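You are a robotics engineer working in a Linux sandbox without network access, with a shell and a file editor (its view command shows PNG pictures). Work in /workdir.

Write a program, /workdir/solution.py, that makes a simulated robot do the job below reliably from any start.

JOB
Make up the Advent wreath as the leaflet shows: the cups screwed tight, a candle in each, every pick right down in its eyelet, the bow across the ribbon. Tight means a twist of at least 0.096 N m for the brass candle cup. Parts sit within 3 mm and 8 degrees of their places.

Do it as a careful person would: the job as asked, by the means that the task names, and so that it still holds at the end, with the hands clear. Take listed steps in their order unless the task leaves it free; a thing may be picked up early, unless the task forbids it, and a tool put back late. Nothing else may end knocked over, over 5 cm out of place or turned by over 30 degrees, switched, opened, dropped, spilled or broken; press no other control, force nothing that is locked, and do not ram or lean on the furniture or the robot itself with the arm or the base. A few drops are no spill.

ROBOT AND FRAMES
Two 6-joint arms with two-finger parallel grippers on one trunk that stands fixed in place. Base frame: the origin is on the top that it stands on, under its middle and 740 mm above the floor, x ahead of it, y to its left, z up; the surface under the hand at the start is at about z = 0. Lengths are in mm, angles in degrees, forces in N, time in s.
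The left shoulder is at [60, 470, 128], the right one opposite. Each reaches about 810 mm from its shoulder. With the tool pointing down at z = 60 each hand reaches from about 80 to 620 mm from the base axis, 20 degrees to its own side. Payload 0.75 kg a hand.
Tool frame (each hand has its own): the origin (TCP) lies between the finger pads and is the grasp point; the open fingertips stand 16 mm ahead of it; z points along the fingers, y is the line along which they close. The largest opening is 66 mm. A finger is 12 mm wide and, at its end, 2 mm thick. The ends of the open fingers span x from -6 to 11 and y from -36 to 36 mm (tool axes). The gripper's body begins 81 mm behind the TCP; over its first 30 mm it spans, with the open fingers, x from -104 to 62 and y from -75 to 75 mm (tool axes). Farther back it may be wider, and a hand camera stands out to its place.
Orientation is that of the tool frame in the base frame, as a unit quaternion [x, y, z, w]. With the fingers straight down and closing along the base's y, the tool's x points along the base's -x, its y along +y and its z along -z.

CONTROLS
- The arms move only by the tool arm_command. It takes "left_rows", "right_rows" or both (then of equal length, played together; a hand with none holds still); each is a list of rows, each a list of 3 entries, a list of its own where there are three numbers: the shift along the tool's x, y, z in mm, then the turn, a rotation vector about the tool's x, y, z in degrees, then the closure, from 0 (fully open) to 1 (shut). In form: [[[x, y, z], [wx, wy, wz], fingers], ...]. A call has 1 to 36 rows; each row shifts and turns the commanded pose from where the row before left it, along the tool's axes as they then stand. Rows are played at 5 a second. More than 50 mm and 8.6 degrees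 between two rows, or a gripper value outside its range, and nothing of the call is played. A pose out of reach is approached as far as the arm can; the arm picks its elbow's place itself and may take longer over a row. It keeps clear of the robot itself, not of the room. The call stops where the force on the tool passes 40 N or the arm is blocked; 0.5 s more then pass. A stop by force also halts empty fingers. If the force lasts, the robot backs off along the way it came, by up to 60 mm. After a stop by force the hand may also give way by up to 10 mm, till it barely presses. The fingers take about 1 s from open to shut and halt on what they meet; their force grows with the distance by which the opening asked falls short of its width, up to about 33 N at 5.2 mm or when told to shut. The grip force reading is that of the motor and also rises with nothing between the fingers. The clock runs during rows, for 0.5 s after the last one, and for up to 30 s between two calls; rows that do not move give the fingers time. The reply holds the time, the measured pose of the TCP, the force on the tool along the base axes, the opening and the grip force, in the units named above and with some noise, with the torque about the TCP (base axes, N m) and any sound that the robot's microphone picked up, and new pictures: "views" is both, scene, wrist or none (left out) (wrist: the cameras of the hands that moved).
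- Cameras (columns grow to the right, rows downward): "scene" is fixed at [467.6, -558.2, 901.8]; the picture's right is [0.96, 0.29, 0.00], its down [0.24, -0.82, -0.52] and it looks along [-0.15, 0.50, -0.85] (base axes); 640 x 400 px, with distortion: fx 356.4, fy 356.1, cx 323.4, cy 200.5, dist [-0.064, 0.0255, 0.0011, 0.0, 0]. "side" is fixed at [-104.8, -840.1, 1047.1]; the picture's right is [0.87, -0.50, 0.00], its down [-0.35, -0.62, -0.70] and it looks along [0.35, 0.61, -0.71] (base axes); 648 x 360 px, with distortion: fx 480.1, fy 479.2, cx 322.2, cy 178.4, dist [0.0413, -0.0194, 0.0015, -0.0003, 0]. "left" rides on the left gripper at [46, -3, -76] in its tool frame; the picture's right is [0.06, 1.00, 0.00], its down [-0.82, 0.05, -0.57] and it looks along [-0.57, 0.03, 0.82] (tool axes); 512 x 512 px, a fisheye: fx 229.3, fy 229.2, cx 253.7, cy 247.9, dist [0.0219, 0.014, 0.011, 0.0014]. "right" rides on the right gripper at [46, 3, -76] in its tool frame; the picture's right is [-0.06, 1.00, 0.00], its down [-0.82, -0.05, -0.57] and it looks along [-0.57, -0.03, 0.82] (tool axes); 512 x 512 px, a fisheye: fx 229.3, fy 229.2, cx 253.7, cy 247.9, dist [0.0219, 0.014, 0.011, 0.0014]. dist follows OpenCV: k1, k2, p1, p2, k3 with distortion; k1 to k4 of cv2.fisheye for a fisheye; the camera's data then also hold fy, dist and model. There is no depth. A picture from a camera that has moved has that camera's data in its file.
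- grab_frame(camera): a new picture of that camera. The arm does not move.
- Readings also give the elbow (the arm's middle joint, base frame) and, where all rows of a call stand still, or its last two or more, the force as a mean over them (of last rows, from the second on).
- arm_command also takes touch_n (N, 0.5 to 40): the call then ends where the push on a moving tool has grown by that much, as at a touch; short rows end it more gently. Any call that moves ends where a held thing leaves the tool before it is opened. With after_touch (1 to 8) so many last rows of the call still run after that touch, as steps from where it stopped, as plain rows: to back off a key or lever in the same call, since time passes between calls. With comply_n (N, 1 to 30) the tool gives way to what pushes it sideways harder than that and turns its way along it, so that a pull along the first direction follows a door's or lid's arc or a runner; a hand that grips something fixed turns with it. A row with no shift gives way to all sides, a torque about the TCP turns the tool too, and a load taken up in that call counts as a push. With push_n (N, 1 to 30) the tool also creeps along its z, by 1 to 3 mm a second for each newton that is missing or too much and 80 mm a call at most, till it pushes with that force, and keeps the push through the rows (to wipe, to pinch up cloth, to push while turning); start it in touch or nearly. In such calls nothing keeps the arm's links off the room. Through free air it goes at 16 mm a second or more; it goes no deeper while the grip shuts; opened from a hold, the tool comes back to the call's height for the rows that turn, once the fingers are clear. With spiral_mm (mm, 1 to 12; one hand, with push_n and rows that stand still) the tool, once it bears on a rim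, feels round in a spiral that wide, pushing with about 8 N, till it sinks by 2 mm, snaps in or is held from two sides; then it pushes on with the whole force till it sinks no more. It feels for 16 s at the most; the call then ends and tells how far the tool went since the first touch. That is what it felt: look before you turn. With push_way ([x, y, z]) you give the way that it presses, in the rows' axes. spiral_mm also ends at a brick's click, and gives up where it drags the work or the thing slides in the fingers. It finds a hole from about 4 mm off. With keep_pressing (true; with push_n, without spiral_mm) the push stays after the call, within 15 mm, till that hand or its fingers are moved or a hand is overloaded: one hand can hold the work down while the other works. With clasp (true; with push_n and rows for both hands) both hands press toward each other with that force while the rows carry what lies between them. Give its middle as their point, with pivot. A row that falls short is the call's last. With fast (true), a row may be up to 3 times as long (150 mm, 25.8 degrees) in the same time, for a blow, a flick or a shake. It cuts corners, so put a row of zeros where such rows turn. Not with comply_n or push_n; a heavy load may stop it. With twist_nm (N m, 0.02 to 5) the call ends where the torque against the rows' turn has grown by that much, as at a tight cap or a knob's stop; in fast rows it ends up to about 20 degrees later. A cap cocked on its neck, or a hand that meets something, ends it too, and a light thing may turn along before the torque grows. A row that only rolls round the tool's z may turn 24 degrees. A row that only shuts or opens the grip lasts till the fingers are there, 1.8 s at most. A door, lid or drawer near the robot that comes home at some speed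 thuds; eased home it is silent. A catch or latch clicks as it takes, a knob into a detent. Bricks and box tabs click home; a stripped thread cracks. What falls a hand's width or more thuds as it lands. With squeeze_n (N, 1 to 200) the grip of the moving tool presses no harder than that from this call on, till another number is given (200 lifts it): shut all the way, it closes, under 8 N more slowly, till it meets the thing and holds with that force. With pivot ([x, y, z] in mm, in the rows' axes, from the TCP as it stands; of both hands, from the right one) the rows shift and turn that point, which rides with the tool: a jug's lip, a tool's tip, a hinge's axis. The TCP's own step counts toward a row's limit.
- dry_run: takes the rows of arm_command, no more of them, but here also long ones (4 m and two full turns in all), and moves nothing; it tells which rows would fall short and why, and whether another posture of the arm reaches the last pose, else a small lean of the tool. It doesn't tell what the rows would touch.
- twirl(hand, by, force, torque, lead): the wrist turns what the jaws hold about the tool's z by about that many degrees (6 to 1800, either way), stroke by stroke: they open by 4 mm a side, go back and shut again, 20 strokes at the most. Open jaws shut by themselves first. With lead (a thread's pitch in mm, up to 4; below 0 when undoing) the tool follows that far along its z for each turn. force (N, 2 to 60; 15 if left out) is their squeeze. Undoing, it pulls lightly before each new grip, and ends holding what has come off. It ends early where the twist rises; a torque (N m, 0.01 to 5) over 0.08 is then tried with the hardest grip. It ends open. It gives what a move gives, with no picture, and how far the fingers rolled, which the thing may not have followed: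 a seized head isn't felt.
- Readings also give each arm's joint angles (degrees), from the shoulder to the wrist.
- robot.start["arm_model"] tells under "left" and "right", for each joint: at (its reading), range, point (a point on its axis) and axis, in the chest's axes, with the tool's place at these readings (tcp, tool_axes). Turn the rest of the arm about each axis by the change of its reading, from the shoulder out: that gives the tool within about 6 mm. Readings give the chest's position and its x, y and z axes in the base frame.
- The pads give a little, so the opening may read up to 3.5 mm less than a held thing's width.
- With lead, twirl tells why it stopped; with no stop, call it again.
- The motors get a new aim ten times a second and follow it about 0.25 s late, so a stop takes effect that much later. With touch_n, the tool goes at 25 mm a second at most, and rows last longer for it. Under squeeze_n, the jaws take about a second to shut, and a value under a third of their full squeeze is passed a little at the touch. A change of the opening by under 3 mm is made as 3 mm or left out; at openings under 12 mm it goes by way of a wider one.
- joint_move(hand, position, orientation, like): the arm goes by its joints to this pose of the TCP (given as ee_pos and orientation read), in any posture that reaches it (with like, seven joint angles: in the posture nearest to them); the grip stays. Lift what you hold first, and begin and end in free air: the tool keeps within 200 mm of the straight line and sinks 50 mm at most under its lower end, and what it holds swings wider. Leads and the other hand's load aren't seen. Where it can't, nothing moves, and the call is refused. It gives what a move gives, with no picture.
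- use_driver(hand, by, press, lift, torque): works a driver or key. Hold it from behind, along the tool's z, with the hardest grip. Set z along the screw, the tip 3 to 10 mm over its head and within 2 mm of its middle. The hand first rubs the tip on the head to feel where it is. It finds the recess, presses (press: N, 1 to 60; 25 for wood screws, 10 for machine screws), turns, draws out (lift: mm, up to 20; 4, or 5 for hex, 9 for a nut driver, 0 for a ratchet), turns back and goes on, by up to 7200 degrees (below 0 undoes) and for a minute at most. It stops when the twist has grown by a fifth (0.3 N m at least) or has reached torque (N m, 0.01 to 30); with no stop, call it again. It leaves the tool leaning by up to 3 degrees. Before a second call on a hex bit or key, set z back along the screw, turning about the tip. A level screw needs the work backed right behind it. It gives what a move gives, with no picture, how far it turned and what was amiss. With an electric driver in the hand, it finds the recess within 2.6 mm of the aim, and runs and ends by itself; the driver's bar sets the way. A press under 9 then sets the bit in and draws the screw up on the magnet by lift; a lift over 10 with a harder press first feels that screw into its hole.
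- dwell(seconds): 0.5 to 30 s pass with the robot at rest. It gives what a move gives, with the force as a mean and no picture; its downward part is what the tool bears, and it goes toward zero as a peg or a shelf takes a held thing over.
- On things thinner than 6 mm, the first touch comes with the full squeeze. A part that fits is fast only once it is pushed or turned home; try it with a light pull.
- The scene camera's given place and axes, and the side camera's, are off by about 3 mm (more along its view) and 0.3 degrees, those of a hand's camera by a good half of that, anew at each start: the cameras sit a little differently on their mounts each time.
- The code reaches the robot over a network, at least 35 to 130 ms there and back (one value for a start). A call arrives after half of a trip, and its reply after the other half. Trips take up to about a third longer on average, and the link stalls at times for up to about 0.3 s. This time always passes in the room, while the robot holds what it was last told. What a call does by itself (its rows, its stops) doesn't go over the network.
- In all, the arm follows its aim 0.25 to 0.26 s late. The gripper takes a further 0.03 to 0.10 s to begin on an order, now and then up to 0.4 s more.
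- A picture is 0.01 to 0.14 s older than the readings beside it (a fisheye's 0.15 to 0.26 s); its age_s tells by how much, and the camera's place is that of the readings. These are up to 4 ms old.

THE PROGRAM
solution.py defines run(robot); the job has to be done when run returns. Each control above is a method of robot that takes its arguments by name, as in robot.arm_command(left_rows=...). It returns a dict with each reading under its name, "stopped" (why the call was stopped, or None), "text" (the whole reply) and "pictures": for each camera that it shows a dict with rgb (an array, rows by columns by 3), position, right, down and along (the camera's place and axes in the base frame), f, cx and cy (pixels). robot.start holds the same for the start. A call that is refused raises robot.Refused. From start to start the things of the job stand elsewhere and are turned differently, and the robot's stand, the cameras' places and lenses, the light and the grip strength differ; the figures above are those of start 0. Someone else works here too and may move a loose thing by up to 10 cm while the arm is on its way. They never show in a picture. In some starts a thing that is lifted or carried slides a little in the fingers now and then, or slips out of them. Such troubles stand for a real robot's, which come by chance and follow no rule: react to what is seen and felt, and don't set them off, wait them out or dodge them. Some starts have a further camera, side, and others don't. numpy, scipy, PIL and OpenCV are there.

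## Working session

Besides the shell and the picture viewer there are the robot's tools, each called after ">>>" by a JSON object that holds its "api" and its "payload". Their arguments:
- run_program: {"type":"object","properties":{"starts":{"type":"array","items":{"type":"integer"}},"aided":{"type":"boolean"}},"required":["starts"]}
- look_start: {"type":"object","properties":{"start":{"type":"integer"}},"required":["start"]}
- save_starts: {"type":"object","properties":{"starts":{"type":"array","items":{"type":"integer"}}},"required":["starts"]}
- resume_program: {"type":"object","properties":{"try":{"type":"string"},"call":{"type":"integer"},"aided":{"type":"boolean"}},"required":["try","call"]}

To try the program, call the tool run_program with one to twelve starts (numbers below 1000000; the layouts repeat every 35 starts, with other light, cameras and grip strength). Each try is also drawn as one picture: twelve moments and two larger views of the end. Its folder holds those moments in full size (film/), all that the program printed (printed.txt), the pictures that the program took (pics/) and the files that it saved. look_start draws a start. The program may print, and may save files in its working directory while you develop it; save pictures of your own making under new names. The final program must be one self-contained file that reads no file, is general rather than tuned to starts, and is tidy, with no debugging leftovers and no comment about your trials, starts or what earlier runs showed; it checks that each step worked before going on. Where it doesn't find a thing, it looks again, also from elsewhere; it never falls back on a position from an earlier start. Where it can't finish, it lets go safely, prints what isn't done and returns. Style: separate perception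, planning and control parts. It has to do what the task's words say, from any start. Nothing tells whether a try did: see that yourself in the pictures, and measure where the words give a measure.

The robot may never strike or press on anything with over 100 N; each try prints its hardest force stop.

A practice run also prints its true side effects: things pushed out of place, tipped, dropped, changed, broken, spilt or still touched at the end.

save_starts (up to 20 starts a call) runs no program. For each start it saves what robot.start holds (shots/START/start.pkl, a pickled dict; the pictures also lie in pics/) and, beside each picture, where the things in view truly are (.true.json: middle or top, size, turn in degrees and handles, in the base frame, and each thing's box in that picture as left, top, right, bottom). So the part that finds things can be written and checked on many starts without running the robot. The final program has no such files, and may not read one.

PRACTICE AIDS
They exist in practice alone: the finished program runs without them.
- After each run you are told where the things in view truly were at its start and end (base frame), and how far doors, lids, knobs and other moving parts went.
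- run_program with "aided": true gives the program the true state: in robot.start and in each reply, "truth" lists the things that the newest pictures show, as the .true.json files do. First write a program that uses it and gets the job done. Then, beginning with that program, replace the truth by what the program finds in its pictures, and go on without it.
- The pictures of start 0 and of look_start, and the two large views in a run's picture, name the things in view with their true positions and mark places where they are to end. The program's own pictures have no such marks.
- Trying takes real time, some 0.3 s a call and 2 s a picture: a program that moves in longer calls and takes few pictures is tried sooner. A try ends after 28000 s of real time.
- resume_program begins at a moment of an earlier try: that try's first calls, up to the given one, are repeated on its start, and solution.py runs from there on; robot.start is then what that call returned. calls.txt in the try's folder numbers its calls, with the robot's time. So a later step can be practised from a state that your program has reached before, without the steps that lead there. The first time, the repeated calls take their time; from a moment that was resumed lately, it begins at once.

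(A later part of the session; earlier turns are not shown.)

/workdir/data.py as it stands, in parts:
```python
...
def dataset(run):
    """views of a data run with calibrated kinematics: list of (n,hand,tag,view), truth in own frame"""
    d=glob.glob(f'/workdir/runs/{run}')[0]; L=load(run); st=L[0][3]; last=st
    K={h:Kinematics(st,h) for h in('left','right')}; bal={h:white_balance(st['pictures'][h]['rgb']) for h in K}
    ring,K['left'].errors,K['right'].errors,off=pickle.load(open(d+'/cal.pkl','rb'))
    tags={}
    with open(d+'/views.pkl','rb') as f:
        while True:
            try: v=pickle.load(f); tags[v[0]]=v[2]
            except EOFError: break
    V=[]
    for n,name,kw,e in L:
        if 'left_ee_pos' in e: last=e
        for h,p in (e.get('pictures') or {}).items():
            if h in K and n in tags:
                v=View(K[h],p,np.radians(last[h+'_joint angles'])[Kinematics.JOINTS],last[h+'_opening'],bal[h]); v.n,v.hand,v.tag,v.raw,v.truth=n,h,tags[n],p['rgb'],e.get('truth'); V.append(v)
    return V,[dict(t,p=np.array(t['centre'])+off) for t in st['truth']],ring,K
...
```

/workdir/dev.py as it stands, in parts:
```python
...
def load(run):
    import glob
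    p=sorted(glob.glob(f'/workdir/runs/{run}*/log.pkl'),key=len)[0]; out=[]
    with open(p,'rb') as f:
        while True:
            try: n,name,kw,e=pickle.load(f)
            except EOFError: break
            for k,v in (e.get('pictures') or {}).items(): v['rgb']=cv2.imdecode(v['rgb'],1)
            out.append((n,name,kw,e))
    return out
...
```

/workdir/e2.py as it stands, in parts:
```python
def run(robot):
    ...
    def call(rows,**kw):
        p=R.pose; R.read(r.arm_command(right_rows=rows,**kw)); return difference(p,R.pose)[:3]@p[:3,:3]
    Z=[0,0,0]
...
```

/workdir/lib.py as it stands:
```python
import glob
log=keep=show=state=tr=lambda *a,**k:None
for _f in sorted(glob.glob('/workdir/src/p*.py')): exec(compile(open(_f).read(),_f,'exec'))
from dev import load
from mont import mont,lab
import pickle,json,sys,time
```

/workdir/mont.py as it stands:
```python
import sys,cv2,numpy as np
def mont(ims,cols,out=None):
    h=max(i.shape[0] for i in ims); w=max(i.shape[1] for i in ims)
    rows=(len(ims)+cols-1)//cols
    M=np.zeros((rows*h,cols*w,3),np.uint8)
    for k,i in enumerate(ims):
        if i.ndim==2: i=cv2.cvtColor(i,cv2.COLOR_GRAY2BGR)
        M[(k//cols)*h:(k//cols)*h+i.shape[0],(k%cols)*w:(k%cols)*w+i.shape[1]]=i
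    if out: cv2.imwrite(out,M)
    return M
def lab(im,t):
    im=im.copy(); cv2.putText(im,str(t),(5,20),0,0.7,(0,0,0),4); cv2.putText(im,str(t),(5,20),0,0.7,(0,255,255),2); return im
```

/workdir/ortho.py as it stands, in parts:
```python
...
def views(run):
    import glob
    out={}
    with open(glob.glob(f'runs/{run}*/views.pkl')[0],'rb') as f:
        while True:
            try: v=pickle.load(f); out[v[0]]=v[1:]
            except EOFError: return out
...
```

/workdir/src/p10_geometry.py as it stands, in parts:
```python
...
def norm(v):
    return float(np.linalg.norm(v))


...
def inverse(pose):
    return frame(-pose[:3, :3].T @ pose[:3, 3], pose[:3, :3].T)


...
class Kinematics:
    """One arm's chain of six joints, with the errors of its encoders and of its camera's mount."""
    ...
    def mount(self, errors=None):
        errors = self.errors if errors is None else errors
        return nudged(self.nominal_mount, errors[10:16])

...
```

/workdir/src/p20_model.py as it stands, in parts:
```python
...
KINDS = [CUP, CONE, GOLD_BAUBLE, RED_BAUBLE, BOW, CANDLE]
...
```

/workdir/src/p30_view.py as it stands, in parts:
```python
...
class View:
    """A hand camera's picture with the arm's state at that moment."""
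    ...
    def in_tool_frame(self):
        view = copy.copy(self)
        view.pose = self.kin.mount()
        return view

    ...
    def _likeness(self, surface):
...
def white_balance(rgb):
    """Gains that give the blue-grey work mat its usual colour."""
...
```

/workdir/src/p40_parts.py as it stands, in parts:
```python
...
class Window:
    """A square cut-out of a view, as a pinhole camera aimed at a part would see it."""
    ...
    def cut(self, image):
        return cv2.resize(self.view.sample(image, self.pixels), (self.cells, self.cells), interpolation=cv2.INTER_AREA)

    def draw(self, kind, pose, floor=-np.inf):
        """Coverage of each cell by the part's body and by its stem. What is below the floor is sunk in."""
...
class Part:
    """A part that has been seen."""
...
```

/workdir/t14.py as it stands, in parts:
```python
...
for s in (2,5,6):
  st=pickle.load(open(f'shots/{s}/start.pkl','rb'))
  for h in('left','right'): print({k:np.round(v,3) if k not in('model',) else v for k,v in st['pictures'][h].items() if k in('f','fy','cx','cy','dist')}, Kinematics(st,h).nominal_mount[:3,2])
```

View /workdir/v/a.png

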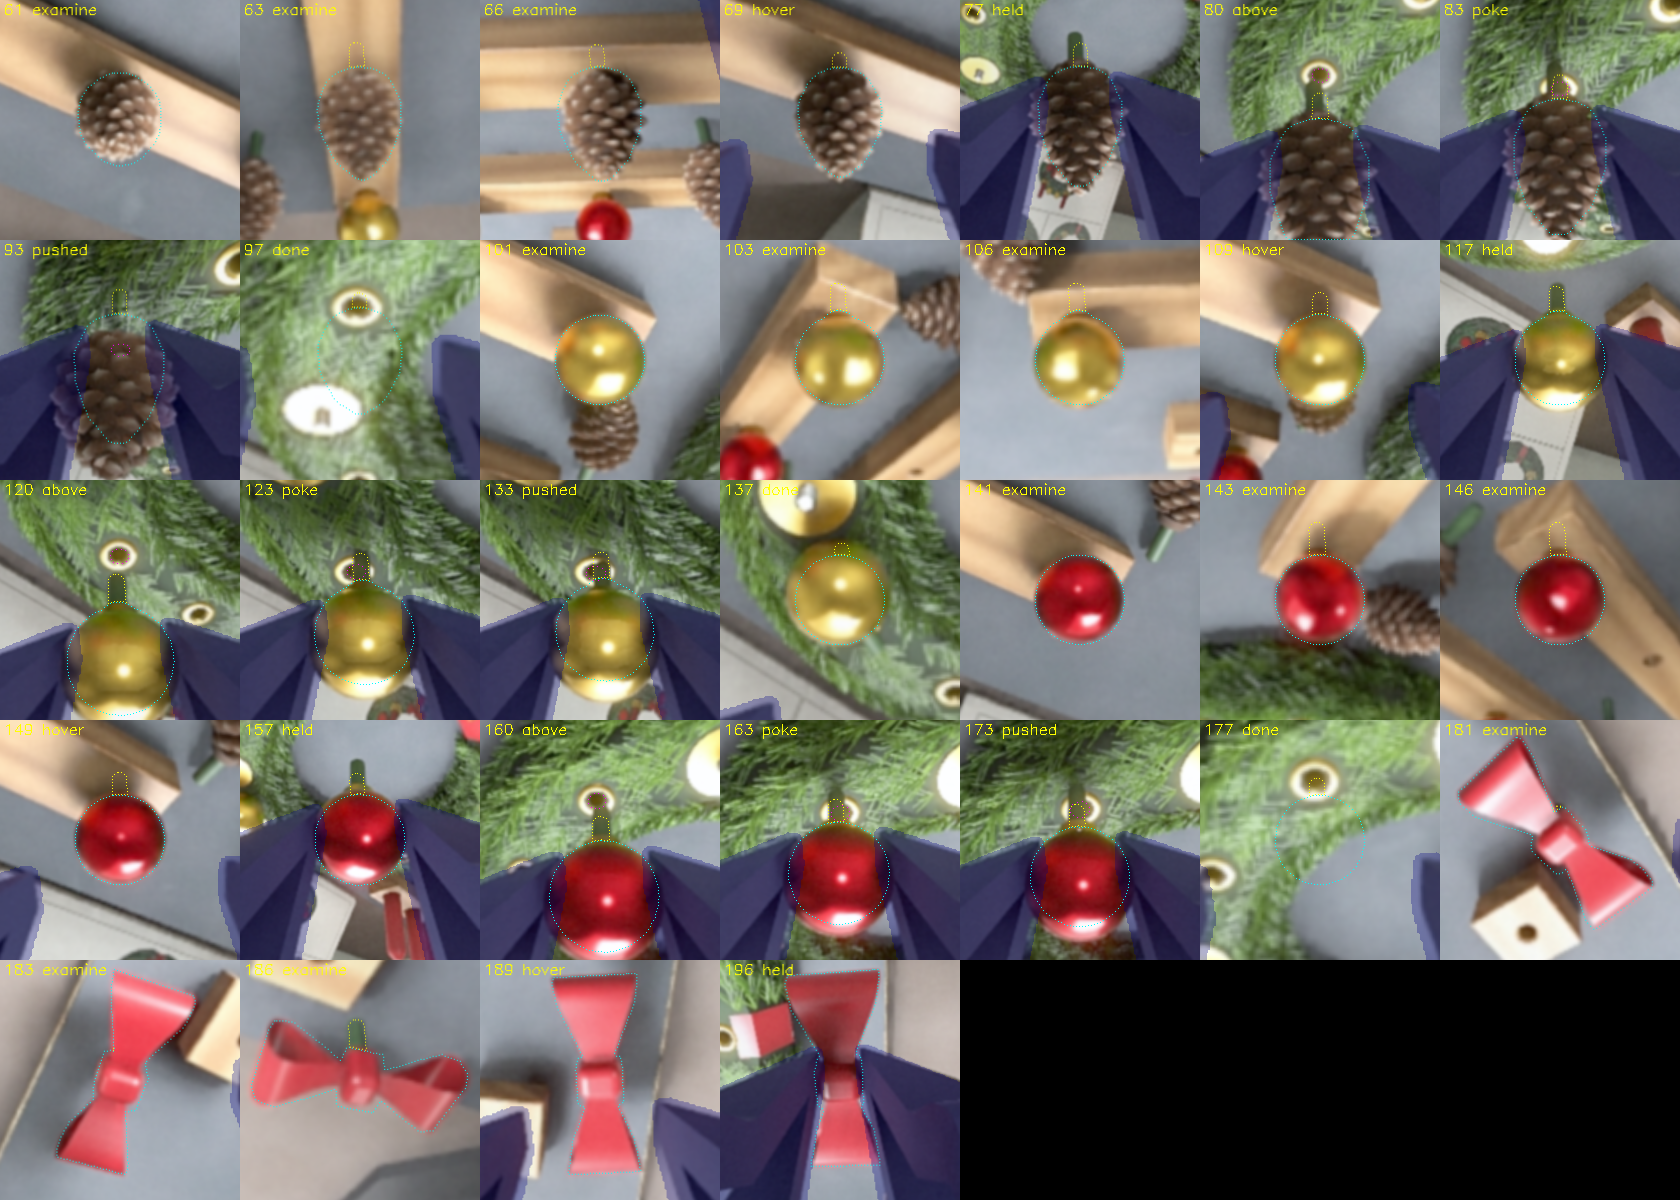

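```bash
cd /workdir && cat > t22.py <<'E'
from lib import *
np.set_printoptions(precision=1,suppress=True,linewidth=200)
L=load('015_start3')
ims=[]
for n,name,kw,e in L:
    if n in (109,117,120,123,149,157,160,163):
        im=e['pictures']['right']['rgb'][...,::-1][130:430,100:400]
        ims.append(lab(cv2.resize(im,(450,450)),str(n)))
    if name=='grab_frame' and 60<n:
        T=[t for t in e['truth'] if 'pick' in t['name'] and norm(np.array(t['centre'])-np.array(L[n-1][3].get('right_ee_pos',[0,0,0])))<45]
        print(n,L[n-1][3].get('right_ee_pos'),L[n-1][3].get('right_opening'),[(t['name'],t['centre'],t['tilt'],t['yaw'],t['foot_top_z'],t['size']) for t in T])
mont(ims,4,'v/a.png')
print([t for t in L[117][3]['truth'] if 'gold' in t['name']])
E
python t22.py
```

```text
61 [432.2, -276.9, 132.7] 66.0 []
63 [413.6, -218.6, 116.6] 66.0 []
66 [478.0, -269.6, 65.3] 66.0 []
69 [400.0, -290.5, 100.5] 48.0 []
77 [308.6, -71.6, 140.2] 26.3 [('pine cone pick', [309.0, -82.0, 132.0], 2, -73.0, [101.0, 163.0], [30.0, 30.0, 61.0])]
80 [368.1, -104.0, 102.6] 26.3 [('pine cone pick', [367.0, -114.0, 95.0], 3, -71.0, [63.0, 126.0], [30.0, 30.0, 61.0])]
83 [367.5, -104.5, 83.5] 26.3 [('pine cone pick', [367.0, -115.0, 75.0], 3, -71.0, [44.0, 107.0], [30.0, 30.0, 61.0])]
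93 [363.7, -109.5, 66.1] 22.5 [('pine cone pick', [361.0, -122.0, 72.0], 25, -69.0, [36.0, 109.0], [30.0, 30.0, 61.0])]
97 [354.8, -121.7, 108.9] 38.5 []
101 [336.0, -189.4, 129.0] 65.5 []
103 [274.1, -128.7, 86.2] 65.5 []
106 [384.9, -195.2, 112.4] 65.5 []
109 [307.5, -209.0, 100.4] 48.0 []
117 [402.3, 58.2, 142.6] 27.8 [('gold bauble pick', [406.0, 51.0, 123.0], 0, -73.0, [98.0, 149.0], [30.0, 30.0, 51.0])]
120 [435.6, -36.8, 106.8] 26.7 [('gold bauble pick', [437.0, -44.0, 91.0], 2, -72.0, [65.0, 117.0], [30.0, 30.0, 51.0])]
123 [432.6, -35.4, 86.3] 26.7 [('gold bauble pick', [434.0, -42.0, 70.0], 2, -71.0, [44.0, 96.0], [30.0, 30.0, 51.0])]
133 [432.6, -34.4, 83.4] 26.0 [('gold bauble pick', [434.0, -41.0, 70.0], 5, -71.0, [42.0, 97.0], [30.0, 30.0, 51.0])]
137 [420.7, -48.8, 122.0] 42.0 []
141 [430.5, -191.7, 132.1] 66.0 []
143 [464.5, -277.1, 89.2] 66.0 []
146 [457.8, -120.7, 89.2] 66.0 []
149 [398.1, -210.0, 101.9] 47.1 []
157 [319.8, -72.9, 141.6] 28.1 [('red bauble pick', [323.0, -78.0, 122.0], 0, -66.0, [96.0, 148.0], [30.0, 30.0, 51.0])]
160 [319.6, -103.2, 103.3] 26.0 [('red bauble pick', [320.0, -112.0, 91.0], 7, -80.0, [63.0, 118.0], [30.0, 30.0, 51.0])]
163 [321.8, -105.0, 82.4] 26.0 [('red bauble pick', [322.0, -113.0, 70.0], 7, -80.0, [42.0, 97.0], [30.0, 30.0, 51.0])]
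173 [324.1, -101.9, 81.0] 25.7 [('red bauble pick', [324.0, -111.0, 69.0], 14, -79.0, [39.0, 99.0], [30.0, 30.0, 51.0])]
177 [315.0, -114.9, 121.7] 41.9 []
181 [194.7, -305.2, 93.1] 65.8 []
183 [187.6, -286.5, 90.2] 65.8 []
186 [245.2, -256.6, 105.0] 65.8 []
189 [197.2, -290.9, 94.4] 33.1 []
196 [188.6, -11.7, 104.7] 14.0 [('stiff bow pick', [194.0, -19.0, 85.0], 1, 91.0, [66.0, 103.0], [68.0, 26.0, 36.0])]
199 [249.6, -9.1, 94.6] 14.0 [('stiff bow pick', [254.0, -17.0, 75.0], 2, 91.0, [55.0, 94.0], [68.0, 26.0, 36.0])]
[{'name': 'gold bauble pick', 'centre': [420.0, -365.0, 40.0], 'size': [30.0, 30.0, 51.0], 'yaw': -89.0, 'tilt': 0, 'foot_top_z': [14.0, 65.0]}, {'name': 'gold bauble pick', 'centre': [406.0, 51.0, 123.0], 'size': [30.0, 30.0, 51.0], 'yaw': -73.0, 'tilt': 0, 'foot_top_z': [98.0, 149.0]}]
```

View /workdir/v/a.png

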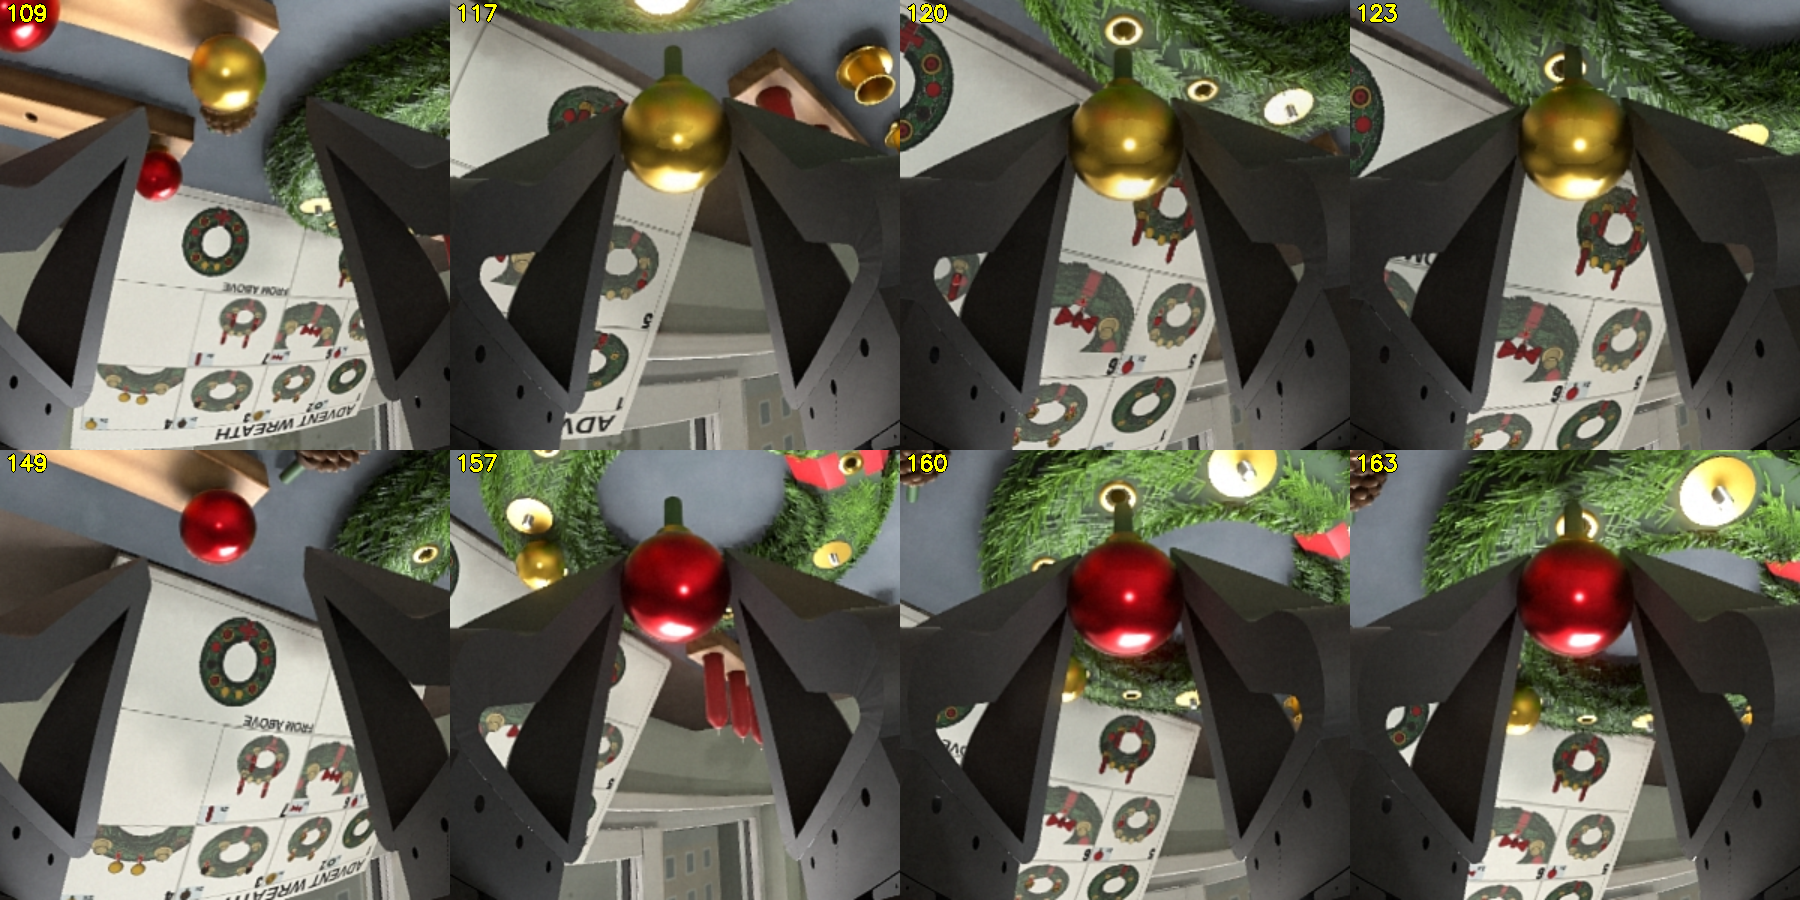

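```bash
cd /workdir && cat > t23.py <<'E'
from lib import *
np.set_printoptions(precision=1,suppress=True,linewidth=200)
for run,rng in (('015_start3',[(71,81),(111,121),(151,161),(191,199)]),('015_start1',[(71,80)])):
  L=load(run)
  for a,b in rng:
    for n,name,kw,e in L[a:b+1]:
        if 'right_ee_pos' in e: print(n,name,len(kw.get('right_rows',[])),e['time_s'],e['right_ee_pos'],e['right_opening'],e['right_grasp_force'],e['right_force'],e['text'][-90:].replace('\n',' ') if 'sound' in e['text'] or 'slid' in e['text'] else '')
    print()
E
python t23.py; cat runs/015_start3/printed.txt | tail -20
```

```text
71 arm_command 6 150.5 [418.7, -281.5, 54.4] 48.0 0.1 [-3.3, -1.3, 2.5] 
72 arm_command 2 151.5 [419.9, -279.5, 54.8] 48.0 0.1 [-3.3, -3.0, 3.2] 
73 arm_command 7 154.2 [420.8, -278.7, 54.5] 26.3 22.2 [-0.9, -1.2, 0.6] 
74 arm_command 6 156.0 [420.6, -278.5, 73.5] 26.3 22.8 [0.3, -0.7, -2.1] 
75 arm_command 4 157.3 [419.7, -278.3, 87.9] 26.3 22.6 [0.7, 0.1, -1.7] 
76 arm_command 11 160.4 [308.6, -71.6, 140.2] 26.3 22.9 [-1.8, -3.1, -1.2] 
78 arm_command 5 162.3 [369.0, -106.8, 114.1] 26.3 23.0 [0.8, 1.3, 0.7] 
79 arm_command 4 163.7 [368.1, -104.0, 102.6] 26.3 23.4 [-1.1, -0.7, 0.6] 
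81 arm_command 4 165.2 [366.7, -103.6, 95.4] 26.3 23.2 [-0.6, 0.4, 1.4] 

111 arm_command 6 214.3 [321.3, -202.5, 56.3] 48.0 0.0 [-0.1, -0.3, 0.9] 
112 arm_command 2 215.3 [322.2, -200.7, 56.8] 48.0 0.0 [-0.4, -2.8, -0.5] 
113 arm_command 7 218.1 [323.5, -198.8, 58.1] 27.8 23.2 [-0.7, -1.9, -0.8] 
114 arm_command 6 219.8 [323.0, -199.0, 79.8] 27.8 23.0 [0.7, 0.8, -1.4] 
115 arm_command 4 221.2 [323.3, -198.8, 98.1] 27.8 23.0 [-0.6, 0.0, -1.5] 
116 arm_command 15 224.9 [402.3, 58.2, 142.6] 27.8 22.9 [-2.5, -4.9, -0.8] 
118 arm_command 6 227.0 [435.4, -34.8, 119.0] 26.7 20.0 [3.6, 3.7, -0.1] 
119 arm_command 4 228.4 [435.6, -36.8, 106.8] 26.7 23.3 [-0.3, 0.4, 1.5] 
121 arm_command 4 229.9 [433.5, -36.1, 99.4] 26.7 23.2 [-0.3, -0.2, 1.8] 

151 arm_command 6 280.4 [415.0, -201.7, 58.5] 47.1 0.1 [-2.9, -1.9, 0.8] 
152 arm_command 2 281.4 [414.8, -200.8, 58.5] 47.1 0.2 [-2.0, -0.8, -0.4] 
153 arm_command 7 283.9 [414.3, -200.0, 59.0] 28.1 23.4 [-1.1, -2.3, 0.6] 
154 arm_command 6 285.7 [414.1, -199.5, 81.9] 28.1 22.8 [0.2, -1.2, -3.5] 
155 arm_command 4 287.0 [413.4, -200.1, 100.4] 28.1 23.2 [0.2, -0.5, -2.5] 
156 arm_command 11 290.0 [319.8, -72.9, 141.6] 28.1 23.2 [0.2, -0.6, 0.6] 
158 arm_command 7 292.3 [317.9, -103.8, 113.5] 26.0 23.6 [0.0, 0.9, 1.2] 
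159 arm_command 3 293.5 [319.6, -103.2, 103.3] 26.0 23.2 [-1.1, 0.7, 0.7] 
161 arm_command 5 295.2 [320.3, -103.9, 94.6] 26.0 23.1 [0.1, 0.3, 1.5] 

191 arm_command 6 343.2 [195.5, -293.2, 50.2] 33.1 0.1 [0.5, 0.5, 1.8] 
192 arm_command 7 345.8 [195.2, -293.4, 49.1] 14.0 22.2 [-0.2, -0.3, 6.8] 
193 arm_command 6 347.5 [195.1, -293.7, 71.2] 14.0 22.3 [-0.7, 0.3, -1.1] 
194 arm_command 4 348.9 [195.2, -293.6, 89.9] 14.0 22.1 [1.2, 0.3, -3.1] 
195 arm_command 11 351.8 [188.6, -11.7, 104.7] 14.0 21.6 [-0.5, -3.2, -0.5] 
197 arm_command 4 353.5 [250.3, -10.1, 106.6] 14.0 22.3 [-1.7, -4.5, -0.9] 
198 arm_command 4 354.9 [249.6, -9.1, 94.6] 14.0 22.5 [-0.5, -0.9, 0.5] 

71 arm_command 6 156.1 [440.6, -275.7, 48.4] 47.9 0.1 [-3.4, -1.1, 0.3] 
72 arm_command 2 157.2 [438.3, -278.3, 47.9] 47.9 0.0 [2.7, 0.8, -1.1] 
73 arm_command 7 160.0 [437.1, -278.5, 47.6] 27.4 22.3 [2.0, 0.5, -0.2] 
74 arm_command 6 161.9 [438.3, -278.3, 71.5] 27.4 22.5 [0.9, -0.4, -2.2] 
75 arm_command 4 163.3 [438.9, -278.1, 91.1] 27.4 22.1 [-0.1, -0.4, -1.8] 
76 arm_command 14 167.0 [417.2, 41.8, 130.5] 27.4 22.5 [-3.3, -5.3, -0.7] 
78 arm_command 5 169.2 [447.5, -27.4, 111.4] 27.4 22.1 [-3.2, -4.4, -1.1] 
79 arm_command 4 170.6 [443.5, -26.0, 99.0] 27.4 22.6 [3.9, 4.9, 0.9] 
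```

```bash
cd /workdir && cat data.py mont.py && cat > rv.py <<'E'
# rebuild the views and fits of a run
from lib import *
import glob
def _stream(p):
    out=[]
    if not glob.glob(p): return out
    with open(p,'rb') as f:
        while True:
            try: out.append(pickle.load(f))
            except EOFError: return out
class Run:
    def __init__(s,run):
        s.L={n:(name,kw,e) for n,name,kw,e in load(run)}; d=sorted(glob.glob(f'/workdir/runs/{run}*'),key=len)[0]
        s.start=s.L[0][2]; s.V={v[0]:v for v in _stream(d+'/views.pkl')}; s.F=_stream(d+'/fits.pkl')
        import os
        if os.path.exists(d+'/start.pkl'): s.start=pickle.load(open(d+'/start.pkl','rb'))
    def view(s,n):
        name,kw,e=s.L[n]; h=kw['camera']; kin=Kinematics(s.start,h); _,pose,err,reading,opening=s.V[n]; kin.errors=err
        v=View(kin,e['pictures'][h],reading,opening,white_balance(s.start['pictures'][h]['rgb'])); v.n=n; v.truth=e.get('truth'); v.tool=v.pose@inverse(kin.mount()); return v
    def fit(s,n):
        for m,tag,name,pose,rim in s.F:
            if m==n: return Part([k for k in KINDS if k.name==name][0],pose),rim
def over(view,part,text='',half=None,floor=-np.inf):
    half=half or part.kind.size+4
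    w=Window(view,part.middle,half,half/150); im=w.cut(np.ascontiguousarray(view.rgb[...,::-1])); im=np.uint8(255*(np.clip(im,0,255)/255)**.7)
    d=w.draw(part.kind,part.pose,floor)
    for k,col in((0,(255,255,0)),(1,(0,255,255))):
        for c in cv2.findContours(np.uint8(d[...,k]>.5),cv2.RETR_LIST,cv2.CHAIN_APPROX_NONE)[0]:
            c=c[::3,0]; im[c[:,1],c[:,0]]=col
    return lab(im,text)
np.set_printoptions(precision=1,suppress=True,linewidth=200)
E
cat > t24.py <<'E'
from rv import *
ims=[]
for run,ns in (('015_start3',(77,117,157)),('015_start1',(77,))):
  R=Run(run)
  for n in ns:
    v=R.view(n).in_tool_frame(); p,_=R.fit(n)
    w=Window(v,p.middle,45,.3)
    ims.append(over(v,p,str(n),45))
    for s in (p.kind.colour,'stem','fir'):
        ims.append(cv2.cvtColor(np.uint8(w.cut(np.float32(v._likeness(s)))*127+128),cv2.COLOR_GRAY2BGR))
mont(ims,8,'v/a.png')
E
python t24.py
```

```text
from lib import *
import glob,os
np.set_printoptions(precision=2,suppress=True,linewidth=200)
def dataset(run):
    """views of a data run with calibrated kinematics: list of (n,hand,tag,view), truth in own frame"""
    d=glob.glob(f'/workdir/runs/{run}')[0]; L=load(run); st=L[0][3]; last=st
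    K={h:Kinematics(st,h) for h in('left','right')}; bal={h:white_balance(st['pictures'][h]['rgb']) for h in K}
    ring,K['left'].errors,K['right'].errors,off=pickle.load(open(d+'/cal.pkl','rb'))
    tags={}
    with open(d+'/views.pkl','rb') as f:
        while True:
            try: v=pickle.load(f); tags[v[0]]=v[2]
            except EOFError: break
    V=[]
    for n,name,kw,e in L:
        if 'left_ee_pos' in e: last=e
        for h,p in (e.get('pictures') or {}).items():
            if h in K and n in tags:
                v=View(K[h],p,np.radians(last[h+'_joint angles'])[Kinematics.JOINTS],last[h+'_opening'],bal[h]); v.n,v.hand,v.tag,v.raw,v.truth=n,h,tags[n],p['rgb'],e.get('truth'); V.append(v)
    return V,[dict(t,p=np.array(t['centre'])+off) for t in st['truth']],ring,K
STARTS=[0,2,5,6,8,14,18,21,23,32]
NM={'bra':CUP,'pin':CONE,'gol':GOLD_BAUBLE,'red':RED_BAUBLE,'sti':BOW,'adv':CANDLE}
def closeups(s,pre='014'):
    V,T,ring,K=dataset(f'{pre}_start{s}'); G={}
    for v in V:
        if v.tag.startswith('close'): G.setdefault(v.tag,[]).append(v)
    for tag,vs in G.items():
        _,name,c=tag.split('|'); c=np.array(c.split(),float); t=min(T,key=lambda t:norm(np.array(t['centre'])-c))
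        yield t,NM[name[:3]],vs,[v for v in V if v.tag=='survey']
def overlay(v,kind,pose,floor=-50,half=48,cell=.4,centre=None,gamma=.7):
    w=Window(v,pose[:3,3] if centre is None else centre,half,cell); im=w.cut(np.ascontiguousarray(v.rgb[...,::-1])); im=np.uint8(255*(np.clip(im,0,255)/255)**gamma)
    im[w.seen<.5]=im[w.seen<.5]*.7+[40,0,0]
    d=w.draw(kind,pose,floor)
    for k,col in((0,(255,255,0)),(1,(0,255,255))):
        cs,_=cv2.findContours(np.uint8(d[...,k]>.5),cv2.RETR_LIST,cv2.CHAIN_APPROX_NONE)
        for c in cs:
            c=c[::3,0]; im[c[:,1],c[:,0]]=col
    return im
import sys,cv2,numpy as np
def mont(ims,cols,out=None):
    h=max(i.shape[0] for i in ims); w=max(i.shape[1] for i in ims)
    rows=(len(ims)+cols-1)//cols
    M=np.zeros((rows*h,cols*w,3),np.uint8)
    for k,i in enumerate(ims):
        if i.ndim==2: i=cv2.cvtColor(i,cv2.COLOR_GRAY2BGR)
        M[(k//cols)*h:(k//cols)*h+i.shape[0],(k%cols)*w:(k%cols)*w+i.shape[1]]=i
    if out: cv2.imwrite(out,M)
    return M
def lab(im,t):
    im=im.copy(); cv2.putText(im,str(t),(5,20),0,0.7,(0,0,0),4); cv2.putText(im,str(t),(5,20),0,0.7,(0,255,255),2); return im
```

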